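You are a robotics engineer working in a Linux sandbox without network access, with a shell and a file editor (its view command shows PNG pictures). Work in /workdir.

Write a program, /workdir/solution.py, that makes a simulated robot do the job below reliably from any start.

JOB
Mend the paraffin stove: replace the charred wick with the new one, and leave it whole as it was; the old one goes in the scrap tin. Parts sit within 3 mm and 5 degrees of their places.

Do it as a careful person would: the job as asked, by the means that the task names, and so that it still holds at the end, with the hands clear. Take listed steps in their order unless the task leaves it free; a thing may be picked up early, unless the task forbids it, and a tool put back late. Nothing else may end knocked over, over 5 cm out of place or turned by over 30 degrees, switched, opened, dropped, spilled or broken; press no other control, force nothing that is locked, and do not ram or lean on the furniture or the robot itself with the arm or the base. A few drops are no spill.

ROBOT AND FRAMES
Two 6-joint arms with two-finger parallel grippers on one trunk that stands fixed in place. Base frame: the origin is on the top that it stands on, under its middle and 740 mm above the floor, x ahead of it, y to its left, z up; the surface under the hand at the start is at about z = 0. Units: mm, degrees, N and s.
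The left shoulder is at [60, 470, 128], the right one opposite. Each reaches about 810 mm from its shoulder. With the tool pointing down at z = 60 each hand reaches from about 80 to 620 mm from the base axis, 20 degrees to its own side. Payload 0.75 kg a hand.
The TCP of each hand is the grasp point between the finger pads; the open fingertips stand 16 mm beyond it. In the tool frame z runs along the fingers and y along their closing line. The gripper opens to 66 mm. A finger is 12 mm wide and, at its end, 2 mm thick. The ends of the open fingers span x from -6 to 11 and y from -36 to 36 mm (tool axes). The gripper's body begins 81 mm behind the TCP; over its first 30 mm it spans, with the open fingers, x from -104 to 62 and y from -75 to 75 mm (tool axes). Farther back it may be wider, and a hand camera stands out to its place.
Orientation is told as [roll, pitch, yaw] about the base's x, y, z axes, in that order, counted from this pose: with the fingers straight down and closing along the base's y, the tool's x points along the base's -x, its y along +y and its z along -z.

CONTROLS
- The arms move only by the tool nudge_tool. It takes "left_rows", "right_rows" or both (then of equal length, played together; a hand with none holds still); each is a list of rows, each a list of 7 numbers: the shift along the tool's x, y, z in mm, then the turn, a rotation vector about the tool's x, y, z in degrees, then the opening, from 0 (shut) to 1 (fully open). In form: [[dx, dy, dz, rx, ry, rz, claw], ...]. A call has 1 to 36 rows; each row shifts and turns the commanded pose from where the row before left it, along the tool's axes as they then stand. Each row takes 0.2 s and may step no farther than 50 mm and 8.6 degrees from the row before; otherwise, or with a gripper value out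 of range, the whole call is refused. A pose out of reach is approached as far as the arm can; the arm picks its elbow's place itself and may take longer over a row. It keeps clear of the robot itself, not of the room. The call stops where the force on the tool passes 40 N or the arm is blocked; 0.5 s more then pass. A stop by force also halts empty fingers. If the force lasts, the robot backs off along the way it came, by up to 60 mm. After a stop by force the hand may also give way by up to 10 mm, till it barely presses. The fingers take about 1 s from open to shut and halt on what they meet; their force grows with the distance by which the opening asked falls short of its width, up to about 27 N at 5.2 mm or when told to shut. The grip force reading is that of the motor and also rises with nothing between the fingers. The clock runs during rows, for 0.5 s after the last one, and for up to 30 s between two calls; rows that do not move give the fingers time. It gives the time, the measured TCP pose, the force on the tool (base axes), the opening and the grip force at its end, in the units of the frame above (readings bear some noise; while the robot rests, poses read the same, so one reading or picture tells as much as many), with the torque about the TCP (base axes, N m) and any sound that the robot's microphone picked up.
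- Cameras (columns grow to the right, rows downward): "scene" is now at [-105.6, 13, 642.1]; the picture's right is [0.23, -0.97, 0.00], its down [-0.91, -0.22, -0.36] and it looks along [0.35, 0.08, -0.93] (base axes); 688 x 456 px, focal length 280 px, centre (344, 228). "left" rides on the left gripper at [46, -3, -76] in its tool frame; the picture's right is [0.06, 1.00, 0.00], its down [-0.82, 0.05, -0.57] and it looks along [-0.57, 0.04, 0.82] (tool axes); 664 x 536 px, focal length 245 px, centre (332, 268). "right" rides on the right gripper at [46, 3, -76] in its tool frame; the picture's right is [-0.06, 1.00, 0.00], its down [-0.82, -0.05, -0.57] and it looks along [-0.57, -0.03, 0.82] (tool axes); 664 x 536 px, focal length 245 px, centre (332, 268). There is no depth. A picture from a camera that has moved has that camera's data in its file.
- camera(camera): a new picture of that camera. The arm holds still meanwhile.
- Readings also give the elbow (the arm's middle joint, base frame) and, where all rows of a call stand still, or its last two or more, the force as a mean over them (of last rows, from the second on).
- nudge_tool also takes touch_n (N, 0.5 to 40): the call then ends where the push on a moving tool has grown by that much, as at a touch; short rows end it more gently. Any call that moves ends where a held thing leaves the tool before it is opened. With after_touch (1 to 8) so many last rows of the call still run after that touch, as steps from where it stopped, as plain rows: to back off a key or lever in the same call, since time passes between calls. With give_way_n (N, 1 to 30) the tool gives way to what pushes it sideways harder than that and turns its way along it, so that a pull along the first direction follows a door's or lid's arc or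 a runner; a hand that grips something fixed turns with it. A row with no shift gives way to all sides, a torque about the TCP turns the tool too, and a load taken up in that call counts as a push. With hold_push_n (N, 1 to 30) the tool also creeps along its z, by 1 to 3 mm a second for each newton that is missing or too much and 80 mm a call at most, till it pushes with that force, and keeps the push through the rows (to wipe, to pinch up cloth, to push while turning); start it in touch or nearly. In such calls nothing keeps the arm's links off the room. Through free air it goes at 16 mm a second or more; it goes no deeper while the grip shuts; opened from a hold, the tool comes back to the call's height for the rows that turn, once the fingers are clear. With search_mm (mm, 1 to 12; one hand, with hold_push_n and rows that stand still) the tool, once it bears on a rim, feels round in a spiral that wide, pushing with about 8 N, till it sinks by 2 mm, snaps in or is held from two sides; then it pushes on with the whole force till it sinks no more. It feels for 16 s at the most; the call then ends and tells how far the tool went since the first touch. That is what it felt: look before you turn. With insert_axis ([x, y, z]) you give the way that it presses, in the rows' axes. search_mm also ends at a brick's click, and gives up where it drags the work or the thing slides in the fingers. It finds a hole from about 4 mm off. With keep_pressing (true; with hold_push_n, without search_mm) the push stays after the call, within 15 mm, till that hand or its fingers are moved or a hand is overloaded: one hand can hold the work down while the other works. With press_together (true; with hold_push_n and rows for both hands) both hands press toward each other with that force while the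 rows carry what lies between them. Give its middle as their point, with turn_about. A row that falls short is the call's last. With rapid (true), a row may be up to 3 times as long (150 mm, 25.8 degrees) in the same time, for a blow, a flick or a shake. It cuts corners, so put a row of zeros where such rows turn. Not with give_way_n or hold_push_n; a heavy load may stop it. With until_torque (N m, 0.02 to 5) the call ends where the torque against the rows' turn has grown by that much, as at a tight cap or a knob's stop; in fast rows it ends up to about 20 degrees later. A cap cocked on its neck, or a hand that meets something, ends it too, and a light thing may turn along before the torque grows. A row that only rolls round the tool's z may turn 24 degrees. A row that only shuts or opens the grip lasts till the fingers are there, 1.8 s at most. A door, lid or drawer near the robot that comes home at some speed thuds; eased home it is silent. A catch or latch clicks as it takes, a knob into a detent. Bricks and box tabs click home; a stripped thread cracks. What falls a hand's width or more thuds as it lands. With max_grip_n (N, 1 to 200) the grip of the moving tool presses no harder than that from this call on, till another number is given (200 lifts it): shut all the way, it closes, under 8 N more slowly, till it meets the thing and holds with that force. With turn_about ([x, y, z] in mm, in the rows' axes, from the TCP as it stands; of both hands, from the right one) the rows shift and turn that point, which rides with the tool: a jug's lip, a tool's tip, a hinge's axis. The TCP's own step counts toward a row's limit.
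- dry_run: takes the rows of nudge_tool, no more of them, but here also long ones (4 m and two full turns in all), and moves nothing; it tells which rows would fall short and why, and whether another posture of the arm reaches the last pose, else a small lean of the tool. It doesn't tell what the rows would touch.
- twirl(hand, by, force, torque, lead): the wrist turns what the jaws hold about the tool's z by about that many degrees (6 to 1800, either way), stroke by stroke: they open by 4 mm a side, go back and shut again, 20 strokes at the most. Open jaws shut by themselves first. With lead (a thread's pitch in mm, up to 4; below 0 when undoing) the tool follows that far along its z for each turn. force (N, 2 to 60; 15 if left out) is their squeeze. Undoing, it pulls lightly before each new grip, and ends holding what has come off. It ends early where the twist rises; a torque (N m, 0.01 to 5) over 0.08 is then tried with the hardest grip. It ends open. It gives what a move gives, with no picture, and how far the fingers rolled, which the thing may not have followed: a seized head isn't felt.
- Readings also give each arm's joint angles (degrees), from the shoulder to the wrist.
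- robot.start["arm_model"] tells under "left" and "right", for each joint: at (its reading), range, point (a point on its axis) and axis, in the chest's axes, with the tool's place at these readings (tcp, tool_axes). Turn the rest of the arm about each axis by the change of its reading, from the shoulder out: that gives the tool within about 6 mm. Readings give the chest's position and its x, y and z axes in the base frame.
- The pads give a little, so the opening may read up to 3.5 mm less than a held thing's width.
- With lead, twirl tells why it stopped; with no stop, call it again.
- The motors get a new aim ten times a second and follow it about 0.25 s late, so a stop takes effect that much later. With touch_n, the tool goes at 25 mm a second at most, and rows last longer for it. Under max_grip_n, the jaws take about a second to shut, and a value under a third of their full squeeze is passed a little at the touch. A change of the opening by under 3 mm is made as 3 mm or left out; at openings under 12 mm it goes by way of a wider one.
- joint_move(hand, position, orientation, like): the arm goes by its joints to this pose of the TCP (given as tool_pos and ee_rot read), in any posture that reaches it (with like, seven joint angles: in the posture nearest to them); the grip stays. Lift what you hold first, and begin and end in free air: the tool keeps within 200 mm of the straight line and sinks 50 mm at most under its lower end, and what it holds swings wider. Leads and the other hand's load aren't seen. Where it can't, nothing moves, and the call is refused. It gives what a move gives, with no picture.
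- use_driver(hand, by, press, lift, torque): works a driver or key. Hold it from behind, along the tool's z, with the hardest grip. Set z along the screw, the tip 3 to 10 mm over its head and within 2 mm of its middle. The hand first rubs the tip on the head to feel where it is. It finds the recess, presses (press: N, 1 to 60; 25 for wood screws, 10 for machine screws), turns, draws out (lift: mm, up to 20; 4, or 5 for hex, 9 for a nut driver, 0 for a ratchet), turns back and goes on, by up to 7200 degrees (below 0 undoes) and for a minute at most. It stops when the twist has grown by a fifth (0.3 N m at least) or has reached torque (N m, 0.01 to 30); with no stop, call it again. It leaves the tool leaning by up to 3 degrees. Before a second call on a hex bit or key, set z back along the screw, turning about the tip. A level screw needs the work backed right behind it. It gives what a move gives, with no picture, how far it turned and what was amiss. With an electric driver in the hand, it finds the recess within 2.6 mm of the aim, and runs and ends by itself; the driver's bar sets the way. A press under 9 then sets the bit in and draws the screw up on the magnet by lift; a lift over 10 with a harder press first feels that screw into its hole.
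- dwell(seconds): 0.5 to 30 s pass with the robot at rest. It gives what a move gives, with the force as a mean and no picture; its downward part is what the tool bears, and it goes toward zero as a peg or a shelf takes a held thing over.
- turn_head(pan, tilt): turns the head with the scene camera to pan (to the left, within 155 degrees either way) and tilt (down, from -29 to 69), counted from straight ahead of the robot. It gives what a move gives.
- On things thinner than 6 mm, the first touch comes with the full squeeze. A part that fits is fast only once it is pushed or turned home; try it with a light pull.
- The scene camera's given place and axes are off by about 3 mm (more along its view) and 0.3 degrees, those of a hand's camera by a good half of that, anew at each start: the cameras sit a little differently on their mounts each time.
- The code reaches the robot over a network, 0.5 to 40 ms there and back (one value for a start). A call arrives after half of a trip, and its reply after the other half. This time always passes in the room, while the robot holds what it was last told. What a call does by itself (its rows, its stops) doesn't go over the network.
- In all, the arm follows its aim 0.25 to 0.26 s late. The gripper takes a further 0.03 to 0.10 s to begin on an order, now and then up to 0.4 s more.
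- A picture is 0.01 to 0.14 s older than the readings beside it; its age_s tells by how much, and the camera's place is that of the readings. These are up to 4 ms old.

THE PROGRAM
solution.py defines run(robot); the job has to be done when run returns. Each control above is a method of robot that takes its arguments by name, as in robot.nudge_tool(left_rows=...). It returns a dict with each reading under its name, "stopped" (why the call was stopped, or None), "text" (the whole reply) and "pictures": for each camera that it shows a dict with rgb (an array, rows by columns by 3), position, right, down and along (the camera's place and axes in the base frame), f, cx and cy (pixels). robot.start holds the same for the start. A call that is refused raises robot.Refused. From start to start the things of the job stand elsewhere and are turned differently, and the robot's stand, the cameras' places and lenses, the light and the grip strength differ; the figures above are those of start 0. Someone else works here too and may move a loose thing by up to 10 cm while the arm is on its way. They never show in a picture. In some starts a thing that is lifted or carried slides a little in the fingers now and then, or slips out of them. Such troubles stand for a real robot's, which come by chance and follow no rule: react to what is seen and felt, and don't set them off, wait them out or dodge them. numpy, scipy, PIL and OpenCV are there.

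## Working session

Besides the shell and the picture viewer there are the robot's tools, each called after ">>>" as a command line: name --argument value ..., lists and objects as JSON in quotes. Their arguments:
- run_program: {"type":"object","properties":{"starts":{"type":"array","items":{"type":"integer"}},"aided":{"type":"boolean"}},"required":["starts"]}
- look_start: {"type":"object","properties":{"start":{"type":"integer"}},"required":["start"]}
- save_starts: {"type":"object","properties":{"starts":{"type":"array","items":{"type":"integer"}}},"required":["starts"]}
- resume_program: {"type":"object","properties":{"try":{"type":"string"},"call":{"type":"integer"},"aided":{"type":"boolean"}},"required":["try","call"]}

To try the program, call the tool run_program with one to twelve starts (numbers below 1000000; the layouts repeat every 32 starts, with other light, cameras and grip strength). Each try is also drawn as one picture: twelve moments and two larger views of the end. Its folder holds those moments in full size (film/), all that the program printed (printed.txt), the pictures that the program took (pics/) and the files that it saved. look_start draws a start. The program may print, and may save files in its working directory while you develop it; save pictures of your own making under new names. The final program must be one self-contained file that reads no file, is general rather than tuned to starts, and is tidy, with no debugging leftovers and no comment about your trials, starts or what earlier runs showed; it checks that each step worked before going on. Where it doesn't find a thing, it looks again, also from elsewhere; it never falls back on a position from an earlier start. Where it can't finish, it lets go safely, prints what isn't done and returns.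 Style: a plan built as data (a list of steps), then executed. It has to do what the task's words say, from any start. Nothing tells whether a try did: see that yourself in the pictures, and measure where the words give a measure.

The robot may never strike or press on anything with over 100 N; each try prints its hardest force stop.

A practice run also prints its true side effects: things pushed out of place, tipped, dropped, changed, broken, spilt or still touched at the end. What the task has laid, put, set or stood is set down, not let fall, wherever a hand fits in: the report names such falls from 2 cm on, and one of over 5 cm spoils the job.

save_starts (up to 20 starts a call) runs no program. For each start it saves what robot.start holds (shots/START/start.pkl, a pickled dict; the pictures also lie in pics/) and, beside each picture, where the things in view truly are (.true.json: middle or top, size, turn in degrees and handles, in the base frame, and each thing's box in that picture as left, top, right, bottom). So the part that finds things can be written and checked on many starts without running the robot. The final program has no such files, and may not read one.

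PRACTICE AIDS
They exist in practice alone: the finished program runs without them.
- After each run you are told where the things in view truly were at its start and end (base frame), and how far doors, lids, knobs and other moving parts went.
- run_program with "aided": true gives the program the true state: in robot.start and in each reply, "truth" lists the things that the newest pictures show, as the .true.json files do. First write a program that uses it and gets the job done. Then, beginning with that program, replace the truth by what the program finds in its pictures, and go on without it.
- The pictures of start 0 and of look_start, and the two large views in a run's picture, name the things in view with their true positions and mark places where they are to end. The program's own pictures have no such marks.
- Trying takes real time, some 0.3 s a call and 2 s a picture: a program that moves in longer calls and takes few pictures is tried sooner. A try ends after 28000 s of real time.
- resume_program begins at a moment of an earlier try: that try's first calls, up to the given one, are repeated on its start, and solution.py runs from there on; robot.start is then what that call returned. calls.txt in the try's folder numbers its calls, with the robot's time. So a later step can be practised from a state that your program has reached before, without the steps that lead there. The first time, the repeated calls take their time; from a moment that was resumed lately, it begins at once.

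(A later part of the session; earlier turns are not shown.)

View /workdir/pics/sheet2.png

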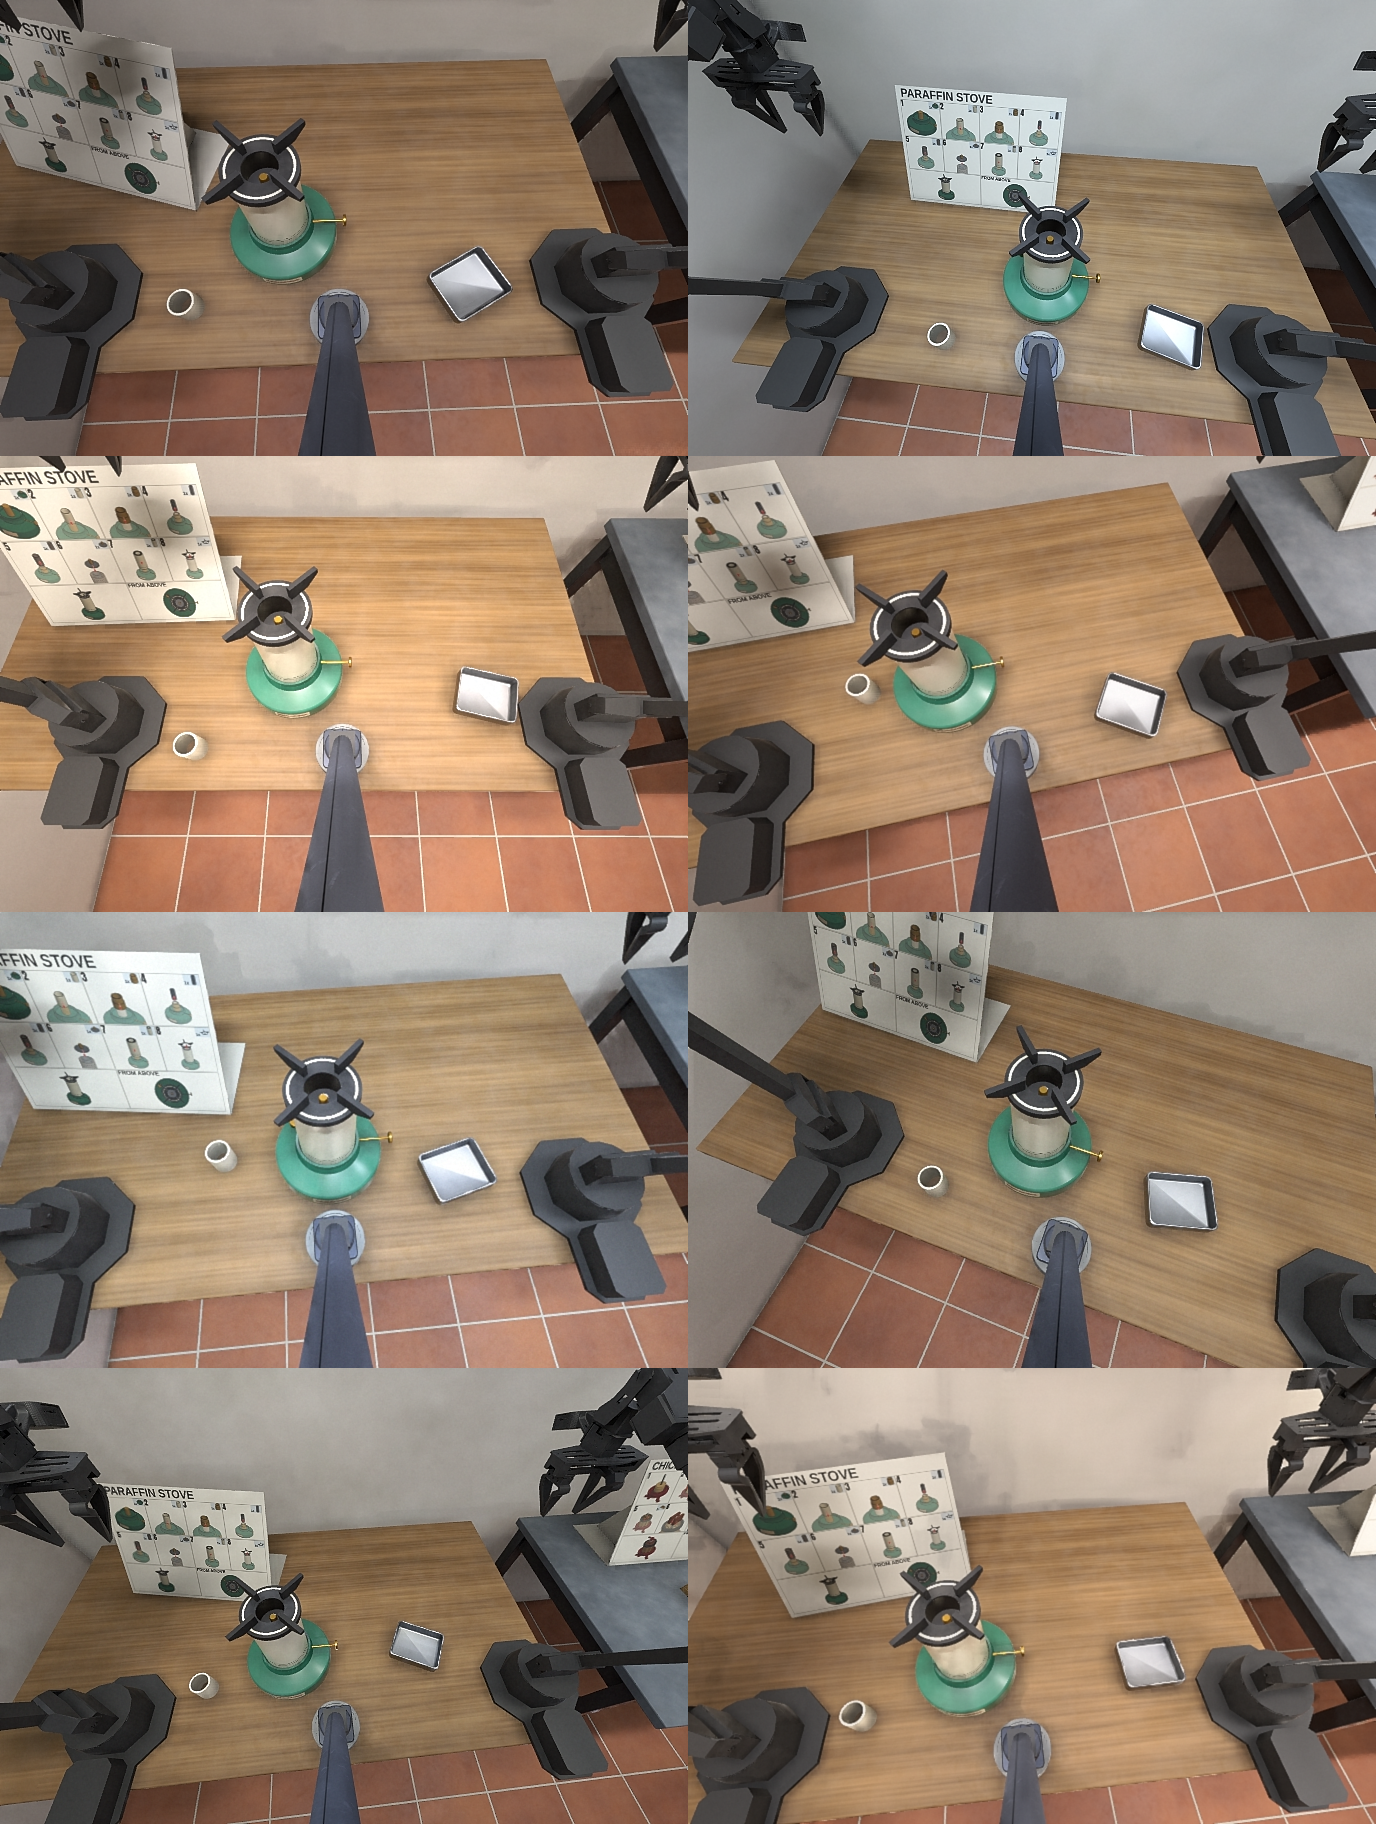

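```bash
mkdir -p /workdir/dev && cd /workdir && cat > dev/base0.py <<'E'
import numpy as np, math, json, pickle
from scipy.spatial.transform import Rotation as Rot
R0=np.diag([-1.,1,-1])
def R_of(rpy): return Rot.from_euler('xyz',rpy,degrees=True).as_matrix()@R0
def rpy_of(R): return Rot.from_matrix(R@R0.T).as_euler('xyz',degrees=True)
class Bot:
    def __init__(s,robot):
        s.r=robot; s.last=robot.start; s.claw={'left':1.,'right':1.}; s.log=[]
    def pose(s,h): return np.array(s.last[h+'_tool_pos'],float),R_of(s.last[h+'_ee_rot'])
    def call(s,name,**k):
        r=getattr(s.r,name)(**k)
        if 'left_tool_pos' in r: s.last=r
        return r
    def show(s,h,tag=''):
        l=s.last
        print(tag,h,'t',l['time'],'pos',l[h+'_tool_pos'],'rot',l[h+'_ee_rot'],'F',l[h+'_contact_force'],'gap',l[h+'_finger_gap'],l[h+'_gripper_force'],'q',l[h+'_joint angles'],'stop',l['stopped'],list(l.get('pictures',{})))
    def rows(s,p0,Ra,p1,Rb,claw,step=30,astep=6):
        rv=Rot.from_matrix(Ra.T@Rb).as_rotvec()
        n=max(1,int(math.ceil(max(np.linalg.norm(p1-p0)/step,np.degrees(np.linalg.norm(rv))/astep))))
        out=[];R=Ra
        for i in range(n):
            d=R.T@((p1-p0)/n)
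            out.append([*map(float,d),*map(float,np.degrees(rv/n)),claw])
            R=R@Rot.from_rotvec(rv/n).as_matrix()
        return out
    def go(s,h,p,R=None,claw=None,step=30,**k):
        p0,Ra=s.pose(h)
        if R is None: R=Ra
        if claw is not None: s.claw[h]=claw
        rows=s.rows(p0,Ra,np.array(p,float),R,s.claw[h],step)
        while rows:
            r=s.call('nudge_tool',**{h+'_rows':rows[:36]},**k); rows=rows[36:]
            if r['stopped']: break
        return r
E
cat dev/base0.py > solution.py; cat >> solution.py <<'E'
def run(robot):
    b=Bot(robot)
    print([m for m in dir(robot) if not m.startswith('_')])
    h='left'
    for p,rpy in [((300,350,330),(0,-30,0)),((370,350,200),(0,-30,0)),((370,350,200),(0,-45,0)),((400,370,260),(0,-45,0)),((400,270,260),(0,-45,0)),((400,170,260),(0,-45,0)),((400,100,290),(0,-45,0)),((370,170,200),(0,-45,0)),((370,270,200),(0,-45,0)),((350,300,330),(0,0,0))]:
        r=b.go(h,p,R_of(rpy)); b.show(h,str((p,rpy)))
        if not r.get('pictures'): b.call('camera',camera=h)
    print(r['text'])
    for i in range(3):
        r=b.call('nudge_tool',left_rows=[[0,0,0,0,0,0,1]]); b.show(h,'zero')
E
```

```text
(no output)
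```

>>> run_program --starts '[1]' --aided true

```text
start 1: the program ran to its end; ended at 17 s after 23 calls; force stops 0; side effects: none; picture: runs/004_start1/film.png
truly, at the start (base frame, mm): new wick middle [156.0, 242.0, 26.0], turned 136.0 degrees; flame spreader middle [170.0, 50.0, 204.0], turned -90.0 degrees; stove drum middle [170.0, 50.0, 158.0], turned -90.0 degrees; pan support middle [170.0, 50.0, 249.0], turned -90.0 degrees; stove scrap top [29.0, -195.0, 4.0], turned -68.0 degrees; leaflet middle [463.0, 246.0, 133.0], turned -91.0 degrees
truly, at the end (base frame, mm): new wick middle [156.0, 242.0, 26.0], turned 136.0 degrees; flame spreader middle [170.0, 50.0, 204.0], turned -90.0 degrees; stove drum middle [170.0, 50.0, 158.0], turned -90.0 degrees; pan support middle [170.0, 50.0, 249.0], turned -90.0 degrees; stove scrap top [29.0, -195.0, 4.0], turned -68.0 degrees; leaflet middle [463.0, 246.0, 133.0], turned -91.0 degrees; paraffin stove middle [170.0, 41.0, 58.0], turned -90.0 degrees
, (0, -45, 0)) left t 5.7 pos [396.9, 369.5, 255.8] rot [0.3, -45.0, -0.6] F [-2.4, 0.7, -5.2] gap 66.1 0.1 q [27.1, -26.2, 0.0, 121.3, -26.2, 46.4, 38.2] stop None []
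((400, 270, 260), (0, -45, 0)) left t 7.1 pos [399.4, 271.7, 262.2] rot [-0.5, -45.1, 0.1] F [-5.0, 6.3, -5.0] gap 66.1 0.1 q [44.8, -14.9, 0.0, 110.6, -37.1, 54.8, 58.5] stop None []
((400, 170, 260), (0, -45, 0)) left t 8.4 pos [401.8, 171.1, 259.9] rot [0.4, -45.3, -0.4] F [-4.0, 7.0, -4.2] gap 66.1 0.1 q [56.2, 0.3, 0.0, 94.8, -41.6, 63.0, 68.2] stop None []
((400, 100, 290), (0, -45, 0)) left t 9.6 pos [400.0, 98.7, 289.2] rot [0.1, -45.5, 0.1] F [-4.7, 9.7, -5.7] gap 66.1 0.0 q [62.0, 12.3, 0.0, 73.7, -41.1, 73.6, 66.8] stop None []
((370, 170, 200), (0, -45, 0)) left t 11.0 pos [370.3, 166.1, 197.5] rot [0.8, -44.2, -0.3] F [5.0, -8.6, 2.1] gap 66.1 0.1 q [60.8, 0.7, 0.0, 106.0, -46.0, 58.4, 80.7] stop None []
((370, 270, 200), (0, -45, 0)) left t 12.4 pos [373.0, 271.8, 202.9] rot [-0.1, -45.2, 0.2] F [4.7, -9.0, 2.2] gap 66.1 0.1 q [49.2, -15.8, 0.0, 123.1, -45.0, 49.3, 72.4] stop None []
((350, 300, 330), (0, 0, 0)) left t 14.6 pos [346.0, 304.0, 330.6] rot [-0.4, -0.5, -0.3] F [-6.9, 4.5, -8.9] gap 66.1 0.0 q [30.1, -2.7, 0.0, 73.2, 0.1, 108.8, 29.8] stop None []
time: 14.6
left_tool_pos: [346.0, 304.0, 330.6]
left_ee_rot: [-0.4, -0.5, -0.3]
left_contact_force: [-6.9, 4.5, -8.9]
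left_torque: [0.01, -0.19, 0.03]
left_finger_gap: 66.1
left_gripper_force: 0.0
left_joint angles: [30.1, -2.7, 0.0, 73.2, 0.1, 108.8, 29.8]
left_elbow: [99.0, 447.0, 430.1]
right_tool_pos: [300.6, -469.9, 324.7]
right_ee_rot: [0.0, 0.7, -0.1]
right_contact_force: [-2.7, -0.1, -2.2]
right_torque: [0.01, -0.28, -0.02]
right_finger_gap: 66.1
right_gripper_force: 0.0
right_joint angles: [0.0, -19.1, 0.0, 91.0, 0.0, 108.9, 0.1]
right_elbow: [17.9, -470.0, 430.8]
left joints allow a turn about the tool's z of: [200.0, -140.0]
chest position: [-0.0, -0.3, 127.8]
chest axes: [[1.0, 0.0, 0.0], [0.0, 1.0, 0.0], [0.0, 0.0, 1.0]]
head pan, tilt: [-0.7, 68.1]
zero left t 15.3 pos [345.8, 303.7, 331.1] rot [-0.4, -0.4, -0.3] F [-7.8, 5.3, -8.9] gap 66.1 0.1 q [30.1, -2.5, 0.0, 73.0, 0.2, 109.1, 29.8] stop None []
zero left t 16.1 pos [345.8, 303.7, 331.1] rot [-0.4, -0.4, -0.3] F [-8.0, 4.6, -8.0] gap 66.1 0.0 q [30.1, -2.5, 0.0, 73.0, 0.2, 109.1, 29.8] stop None []
zero left t 16.8 pos [345.8, 303.7, 331.1] rot [-0.4, -0.4, -0.3] F [-8.1, 4.1, -8.9] gap 66.1 0.0 q [30.1, -2.5, 0.0, 73.0, 0.2, 109.1, 29.8] stop None []
```

```bash
cd /workdir && cat runs/004_start1/printed.txt | head -8; ls runs/004_start1 runs/004_start1/pics; cat runs/004_start1/calls.txt | head -30; python3 - <<'E'
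import cv2,glob,numpy as np
fs=sorted(glob.glob('runs/004_start1/pics/*left.png'))
print(fs)
ims=[cv2.rotate(cv2.imread(f),cv2.ROTATE_180) for f in fs]
while len(ims)%3: ims.append(ims[0]*0)
cv2.imwrite('pics/a.png',np.vstack([np.hstack(ims[i:i+3]) for i in range(0,len(ims),3)]))
E
```

```text
['Refused', 'start']
((300, 350, 330), (0, -30, 0)) left t 1.8 pos [297.2, 348.5, 328.9] rot [0.3, -29.5, -0.2] F [3.4, -3.5, 6.4] gap 66.1 0.2 q [41.3, -30.7, 0.0, 104.0, -19.3, 84.2, 39.3] stop None []
((370, 350, 200), (0, -30, 0)) left t 3.3 pos [371.7, 350.1, 206.5] rot [-0.4, -30.8, 0.4] F [-0.1, -0.3, 5.3] gap 66.1 0.1 q [29.6, -21.5, 0.0, 121.3, -18.0, 54.1, 37.0] stop None []
((370, 350, 200), (0, -45, 0)) left t 4.5 pos [372.9, 350.9, 194.6] rot [0.8, -44.1, -0.3] F [6.1, -4.2, 3.2] gap 66.1 0.0 q [34.9, -25.5, 0.0, 132.2, -37.7, 41.7, 56.5] stop None []
((400, 370, 260), (0, -45, 0)) left t 5.7 pos [396.9, 369.5, 255.8] rot [0.3, -45.0, -0.6] F [-2.4, 0.7, -5.2] gap 66.1 0.1 q [27.1, -26.2, 0.0, 121.3, -26.2, 46.4, 38.2] stop None []
((400, 270, 260), (0, -45, 0)) left t 7.1 pos [399.4, 271.7, 262.2] rot [-0.5, -45.1, 0.1] F [-5.0, 6.3, -5.0] gap 66.1 0.1 q [44.8, -14.9, 0.0, 110.6, -37.1, 54.8, 58.5] stop None []
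((400, 170, 260), (0, -45, 0)) left t 8.4 pos [401.8, 171.1, 259.9] rot [0.4, -45.3, -0.4] F [-4.0, 7.0, -4.2] gap 66.1 0.1 q [56.2, 0.3, 0.0, 94.8, -41.6, 63.0, 68.2] stop None []
((400, 100, 290), (0, -45, 0)) left t 9.6 pos [400.0, 98.7, 289.2] rot [0.1, -45.5, 0.1] F [-4.7, 9.7, -5.7] gap 66.1 0.0 q [62.0, 12.3, 0.0, 73.7, -41.1, 73.6, 66.8] stop None []
runs/004_start1:
calls.txt
film
film.png
pics
printed.txt
solution.py

runs/004_start1/pics:
000_left.json
000_left.png
000_right.json
000_right.png
000_scene.json
000_scene.png
002_left.json
002_left.png
004_left.json
004_left.png
006_left.json
006_left.png
009_left.json
009_left.png
011_left.json
011_left.png
013_left.json
013_left.png
015_left.json
015_left.png
018_left.json
018_left.png
020_left.json
020_left.png
022_left.json
022_left.png
1 1.8 s nudge_tool
2 1.8 s camera
3 3.3 s nudge_tool
4 3.4 s camera
5 4.5 s nudge_tool
6 4.5 s camera
7 5.7 s nudge_tool
8 5.7 s camera
9 7.1 s nudge_tool
10 7.1 s camera
11 8.4 s nudge_tool
12 8.5 s camera
13 9.6 s nudge_tool
14 9.7 s camera
15 11.0 s nudge_tool
16 11.0 s camera
17 12.4 s nudge_tool
18 12.4 s camera
19 14.6 s nudge_tool
20 14.6 s camera
21 15.3 s nudge_tool
22 16.1 s nudge_tool
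23 16.8 s nudge_tool
['runs/004_start1/pics/000_left.png', 'runs/004_start1/pics/002_left.png', 'runs/004_start1/pics/004_left.png', 'runs/004_start1/pics/006_left.png', 'runs/004_start1/pics/009_left.png', 'runs/004_start1/pics/011_left.png', 'runs/004_start1/pics/013_left.png', 'runs/004_start1/pics/015_left.png', 'runs/004_start1/pics/018_left.png', 'runs/004_start1/pics/020_left.png', 'runs/004_start1/pics/022_left.png']
```

View /workdir/pics/a.png

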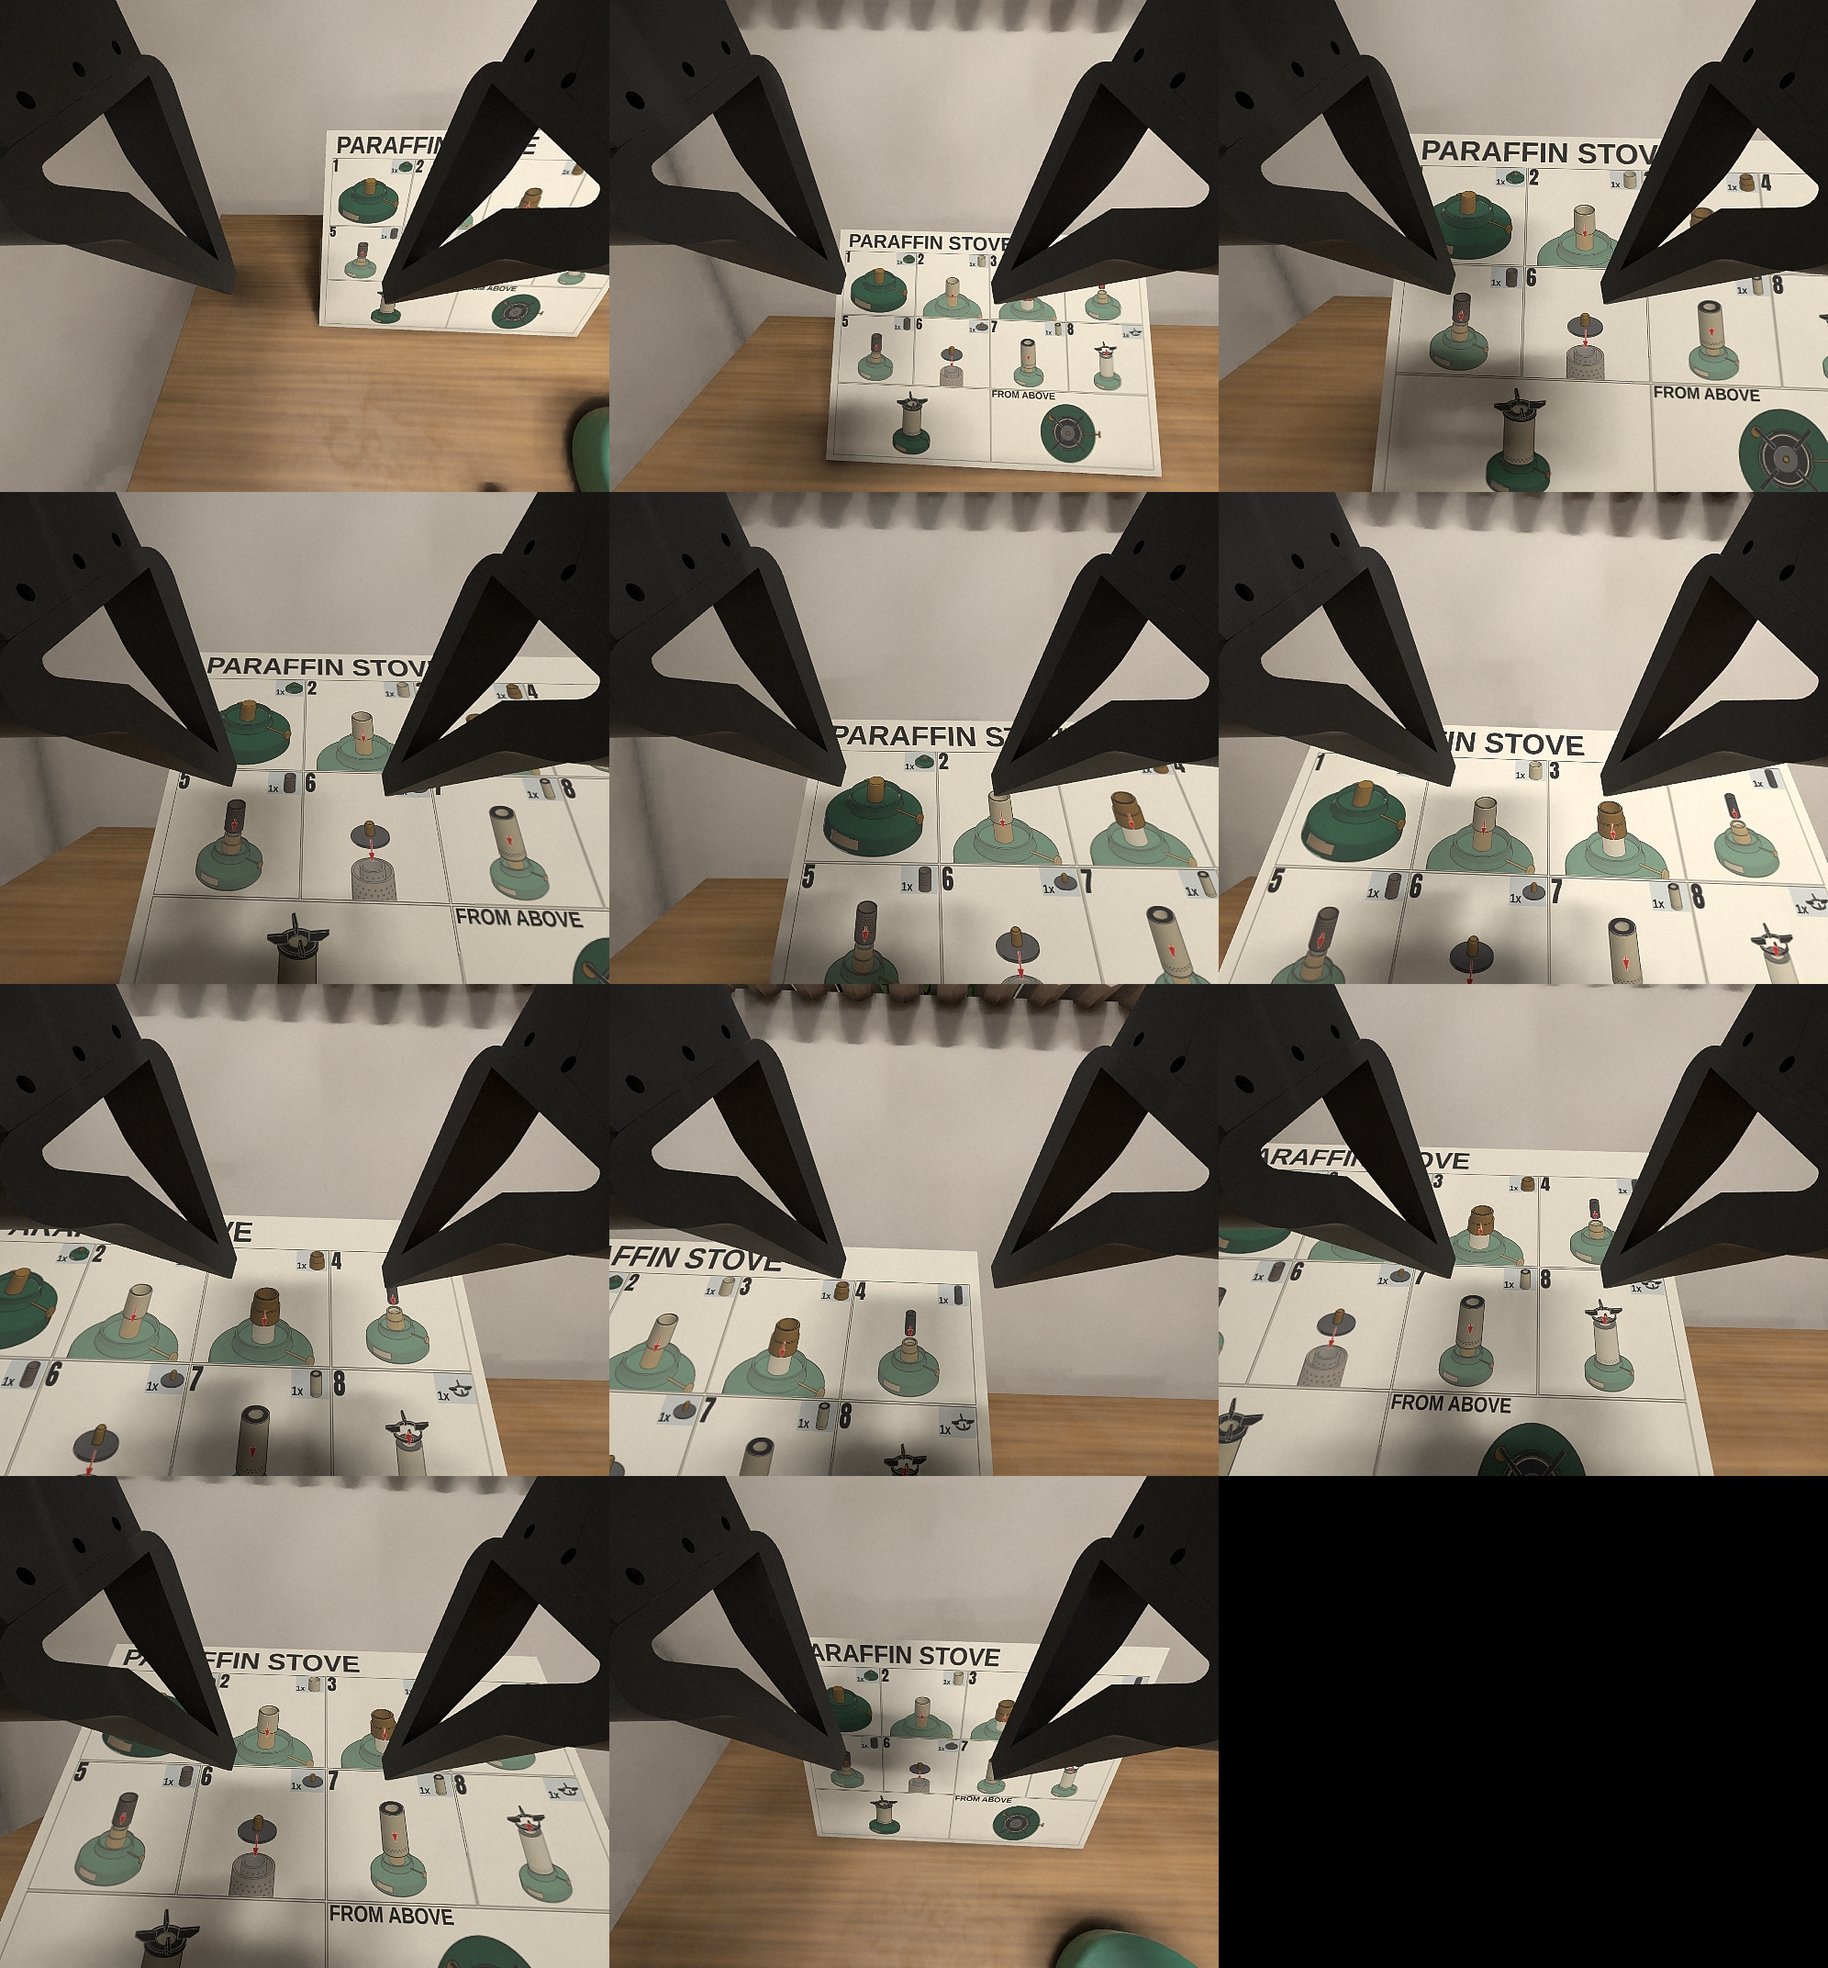

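```bash
cd /workdir && python3 - <<'E'
import cv2,glob,numpy as np
def g(n,x0,y0,x1,y1,k=4):
    im=cv2.rotate(cv2.imread(f'runs/004_start1/pics/{n:03d}_left.png'),cv2.ROTATE_180)
    return cv2.resize(im[y0:y1,x0:x1],None,fx=k,fy=k,interpolation=cv2.INTER_CUBIC)
a=g(11,30,270,630,420,3); b=g(20,20,330,620,480,3); c=g(13,50,280,650,430,3); d=g(4,150,380,664,536,3)
d=cv2.resize(d,(1800,int(d.shape[0]*1800/d.shape[1])))
cv2.imwrite('pics/a.png',np.vstack([a,b,c,d]))
E
```

```text
(no output)
```

View /workdir/pics/a.png

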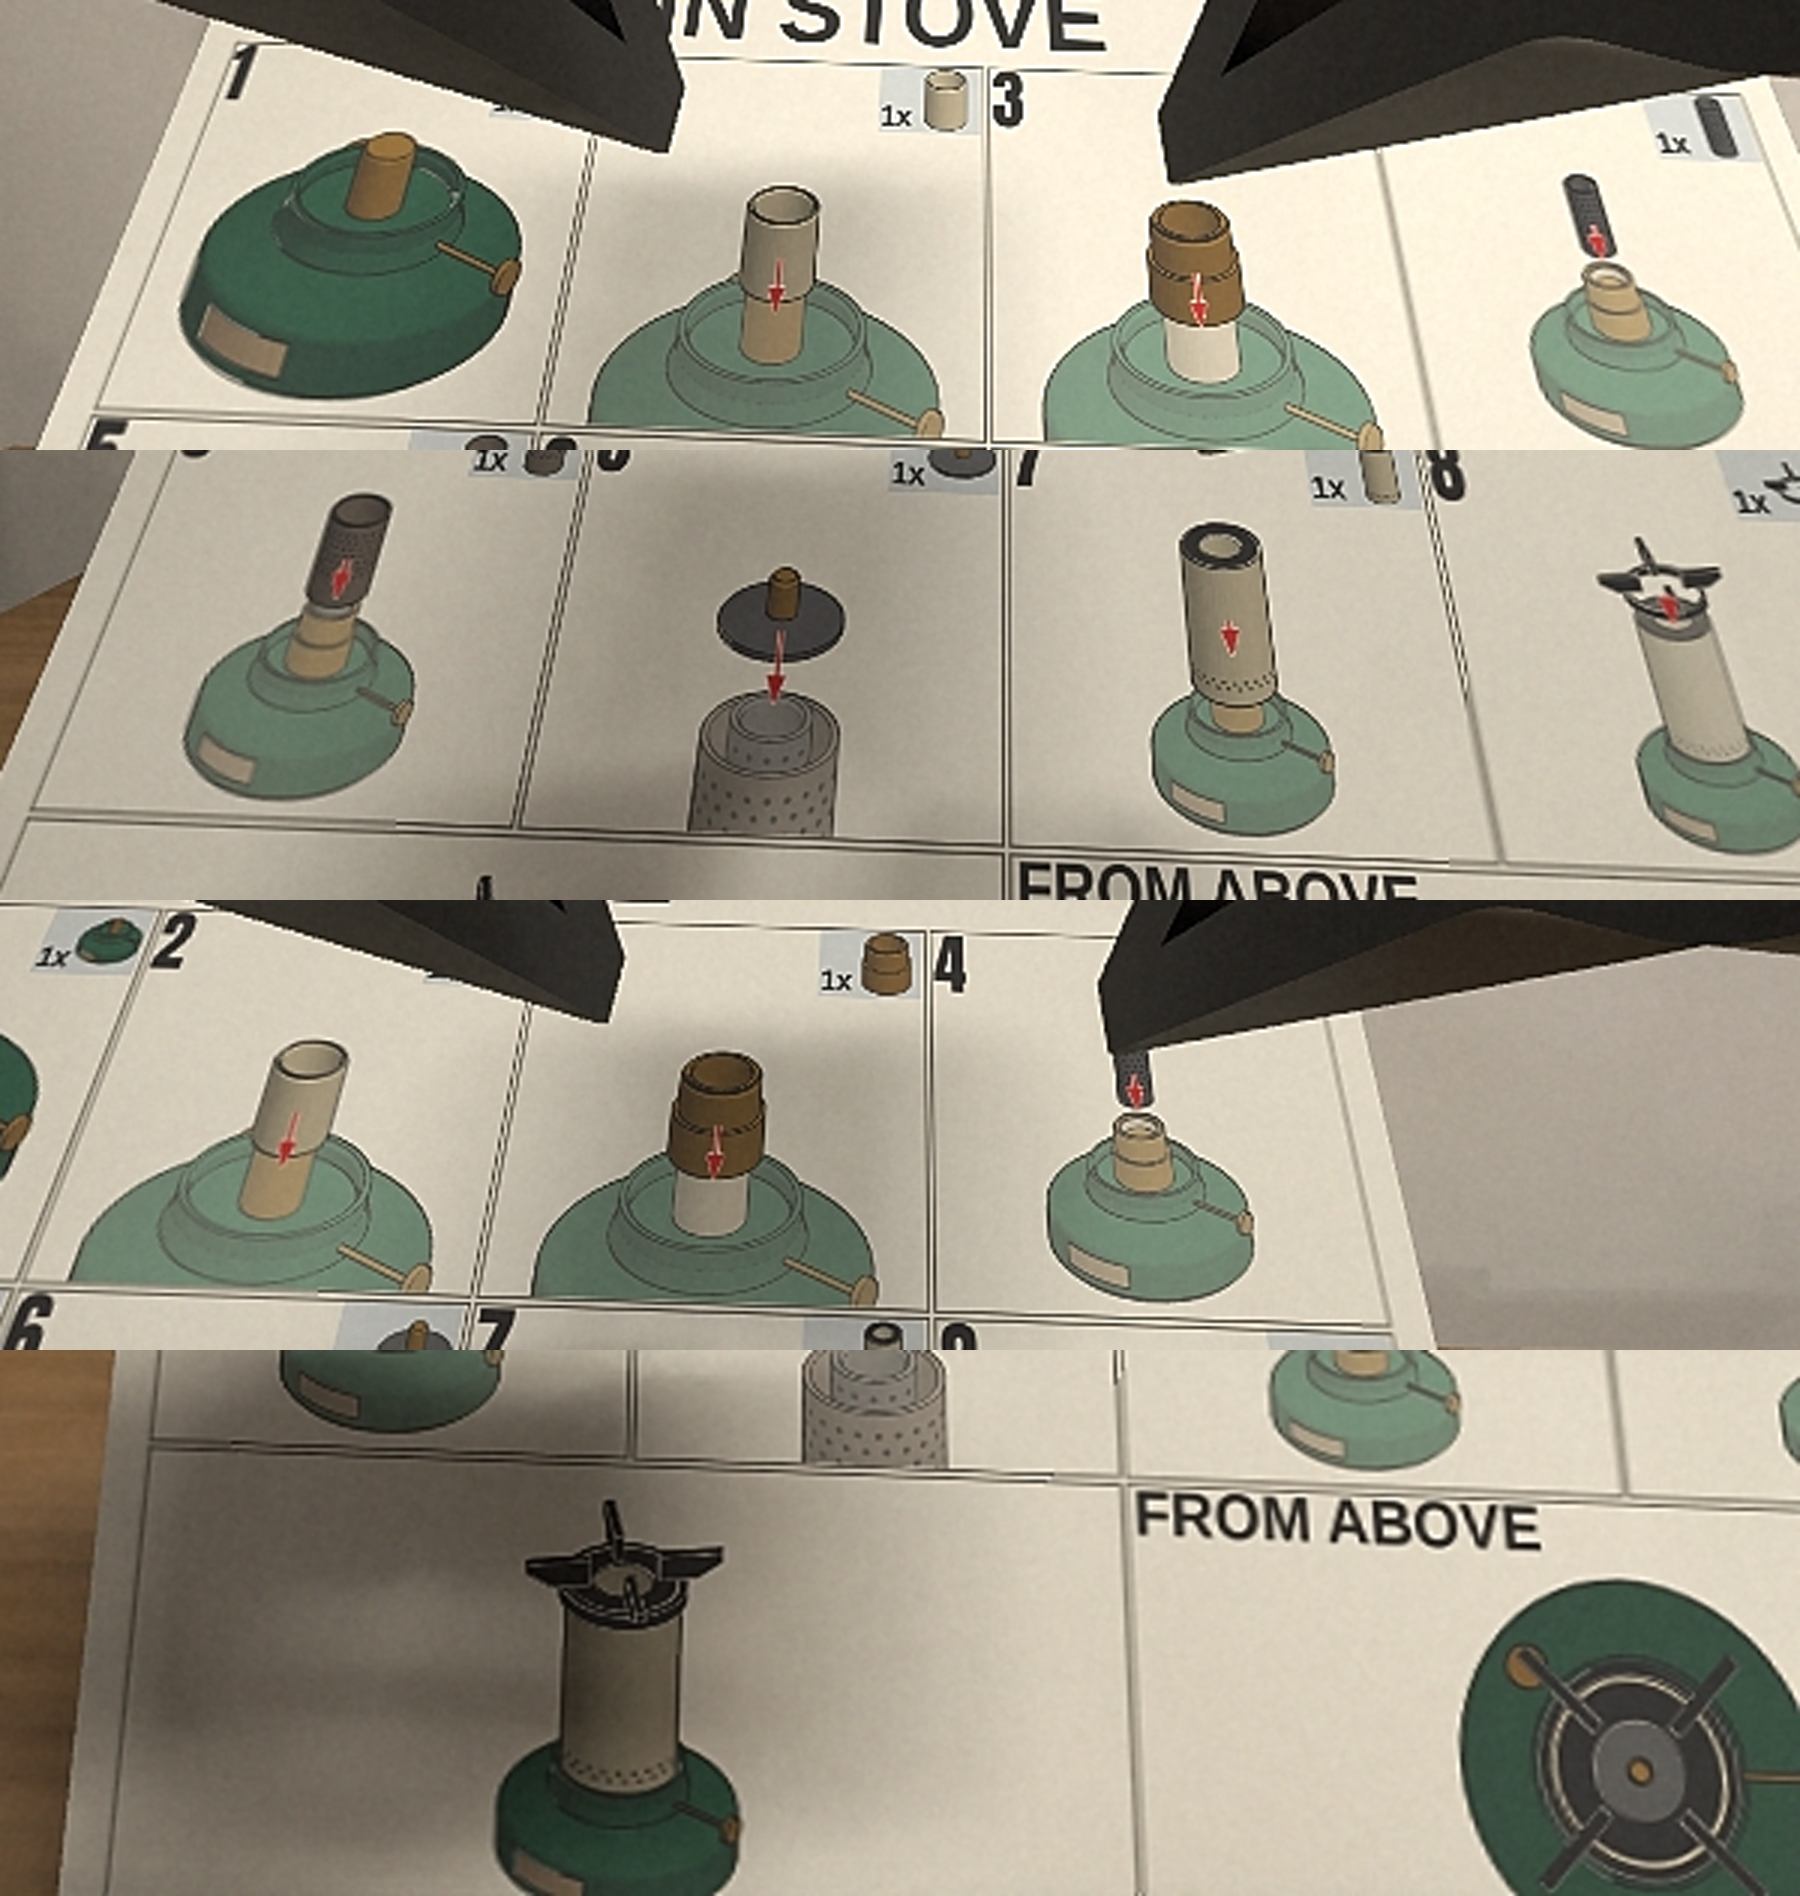

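```bash
cd /workdir && ls -la runs/004_start1/film; python3 -c "
from PIL import Image;import glob
for f in sorted(glob.glob('runs/004_start1/film/*.png'))+['runs/004_start1/film.png']: print(f,Image.open(f).size)"; cat runs/004_start1/pics/002_left.json; python3 - <<'E'
import pickle,numpy as np
for s in [1,3,7]:
    d=pickle.load(open(f'/workdir/shots/{s}/start.pkl','rb'))
    for h in ['left','right']:
        m=d['arm_model'][h]; print(h,m['at'],m['point'],m['axis'],m['tcp'])
E
```

```text
total 2968
drwxr-xr-x 2 agent agent   4096 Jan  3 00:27 .
drwxr-xr-x 4 agent agent   4096 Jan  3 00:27 ..
-rw-r--r-- 1 agent agent 270401 Jan  1  1970 00_0s.png
-rw-r--r-- 1 agent agent 270401 Jan  1  1970 01_0s.png
-rw-r--r-- 1 agent agent 241393 Jan  1  1970 02_6s.png
-rw-r--r-- 1 agent agent 241393 Jan  1  1970 03_6s.png
-rw-r--r-- 1 agent agent 241393 Jan  1  1970 04_6s.png
-rw-r--r-- 1 agent agent 239018 Jan  1  1970 05_11s.png
-rw-r--r-- 1 agent agent 239018 Jan  1  1970 06_11s.png
-rw-r--r-- 1 agent agent 239312 Jan  1  1970 07_16s.png
-rw-r--r-- 1 agent agent 239312 Jan  1  1970 08_16s.png
-rw-r--r-- 1 agent agent 239312 Jan  1  1970 09_16s.png
-rw-r--r-- 1 agent agent 271663 Jan  1  1970 10_17s.png
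-rw-r--r-- 1 agent agent 271663 Jan  1  1970 11_17s.png
runs/004_start1/film/00_0s.png (640, 400)
runs/004_start1/film/01_0s.png (640, 400)
runs/004_start1/film/02_6s.png (640, 400)
runs/004_start1/film/03_6s.png (640, 400)
runs/004_start1/film/04_6s.png (640, 400)
runs/004_start1/film/05_11s.png (640, 400)
runs/004_start1/film/06_11s.png (640, 400)
runs/004_start1/film/07_16s.png (640, 400)
runs/004_start1/film/08_16s.png (640, 400)
runs/004_start1/film/09_16s.png (640, 400)
runs/004_start1/film/10_17s.png (640, 400)
runs/004_start1/film/11_17s.png (640, 400)
runs/004_start1/film.png (1280, 1000)
{"position": [218.4, 345.9, 372.9], "right": [-0.0546, 0.9982, -0.0247], "down": [0.4272, 0.0458, 0.903], "along": [0.9024, 0.0387, -0.4291], "f": 245.0, "cx": 332.0, "cy": 268.0, "age_s": 0.097}left [0.15, -19.14, 0.0, 91.05, -0.15, 108.85, 0.15] [[60.0, 470.0, -48.0], [60.0, 470.0, 0.0], [60.0, 470.0, 0.0], [17.9, 470.1, 303.0], [208.0, 469.6, 365.1], [303.1, 469.4, 396.1], [301.7, 469.6, 291.4]] [[0.0, 0.0, -1.0], [0.0026, 1.0, 0.0], [0.0, 0.0, 0.0], [0.0026, 1.0, 0.0], [-0.9506, 0.0025, -0.3105], [0.0018, 1.0, 0.0025], [0.0133, -0.0025, 0.9999]] [300.5, 469.9, 196.4]
right [0.01, -19.12, 0.0, 90.96, 0.02, 108.88, 0.06] [[60.0, -470.0, -48.0], [60.0, -470.0, 0.0], [60.0, -470.0, 0.0], [18.0, -470.0, 303.0], [208.0, -470.0, 365.3], [303.0, -470.0, 396.5], [301.7, -469.9, 291.8]] [[0.0, 0.0, 1.0], [-0.0002, 1.0, 0.0], [0.0, 0.0, 0.0], [-0.0002, 1.0, 0.0], [0.9502, 0.0002, 0.3117], [-0.0003, 1.0, 0.0003], [-0.0125, 0.0003, -0.9999]] [300.6, -469.9, 196.8]
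left [0.17, -19.13, 0.0, 91.04, -0.14, 108.91, -0.21] [[60.0, 470.0, -48.0], [60.0, 470.0, 0.0], [60.0, 470.0, 0.0], [18.0, 470.1, 303.0], [208.1, 469.6, 365.1], [303.1, 469.3, 396.1], [301.6, 469.5, 291.4]] [[0.0, 0.0, -1.0], [0.003, 1.0, 0.0], [0.0, 0.0, 0.0], [0.003, 1.0, 0.0], [-0.9506, 0.0028, -0.3105], [0.0022, 1.0, 0.0023], [0.0144, -0.0024, 0.9999]] [300.4, 469.8, 196.4]
right [0.14, -19.1, 0.0, 90.95, -0.13, 108.89, -0.21] [[60.0, -470.0, -48.0], [60.0, -470.0, 0.0], [60.0, -470.0, 0.0], [18.1, -470.1, 303.0], [208.2, -469.6, 365.3], [303.2, -469.4, 396.4], [301.8, -469.6, 291.7]] [[0.0, 0.0, 1.0], [-0.0024, 1.0, 0.0], [0.0, 0.0, 0.0], [-0.0024, 1.0, 0.0], [0.9503, 0.0023, 0.3114], [-0.0018, 1.0, -0.0021], [-0.013, -0.0021, -0.9999]] [300.7, -469.8, 196.7]
left [0.12, -19.15, 0.0, 91.07, -0.11, 108.87, -0.19] [[60.0, 470.0, -48.0], [60.0, 470.0, 0.0], [60.0, 470.0, 0.0], [17.9, 470.1, 303.0], [208.0, 469.7, 365.0], [303.1, 469.5, 396.1], [301.6, 469.7, 291.3]] [[0.0, 0.0, -1.0], [0.0021, 1.0, 0.0], [0.0, 0.0, 0.0], [0.0021, 1.0, 0.0], [-0.9506, 0.002, -0.3103], [0.0015, 1.0, 0.0018], [0.0137, -0.0018, 0.9999]] [300.4, 469.9, 196.3]
right [0.07, -19.12, 0.0, 90.99, 0.13, 108.85, -0.2] [[60.0, -470.0, -48.0], [60.0, -470.0, 0.0], [60.0, -470.0, 0.0], [18.0, -470.1, 303.0], [208.1, -469.8, 365.2], [303.1, -469.7, 396.3], [301.8, -469.5, 291.6]] [[0.0, 0.0, 1.0], [-0.0013, 1.0, 0.0], [0.0, 0.0, 0.0], [-0.0013, 1.0, 0.0], [0.9503, 0.0012, 0.3112], [-0.002, 1.0, 0.0022], [-0.0126, 0.0022, -0.9999]] [300.7, -469.3, 196.6]
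```

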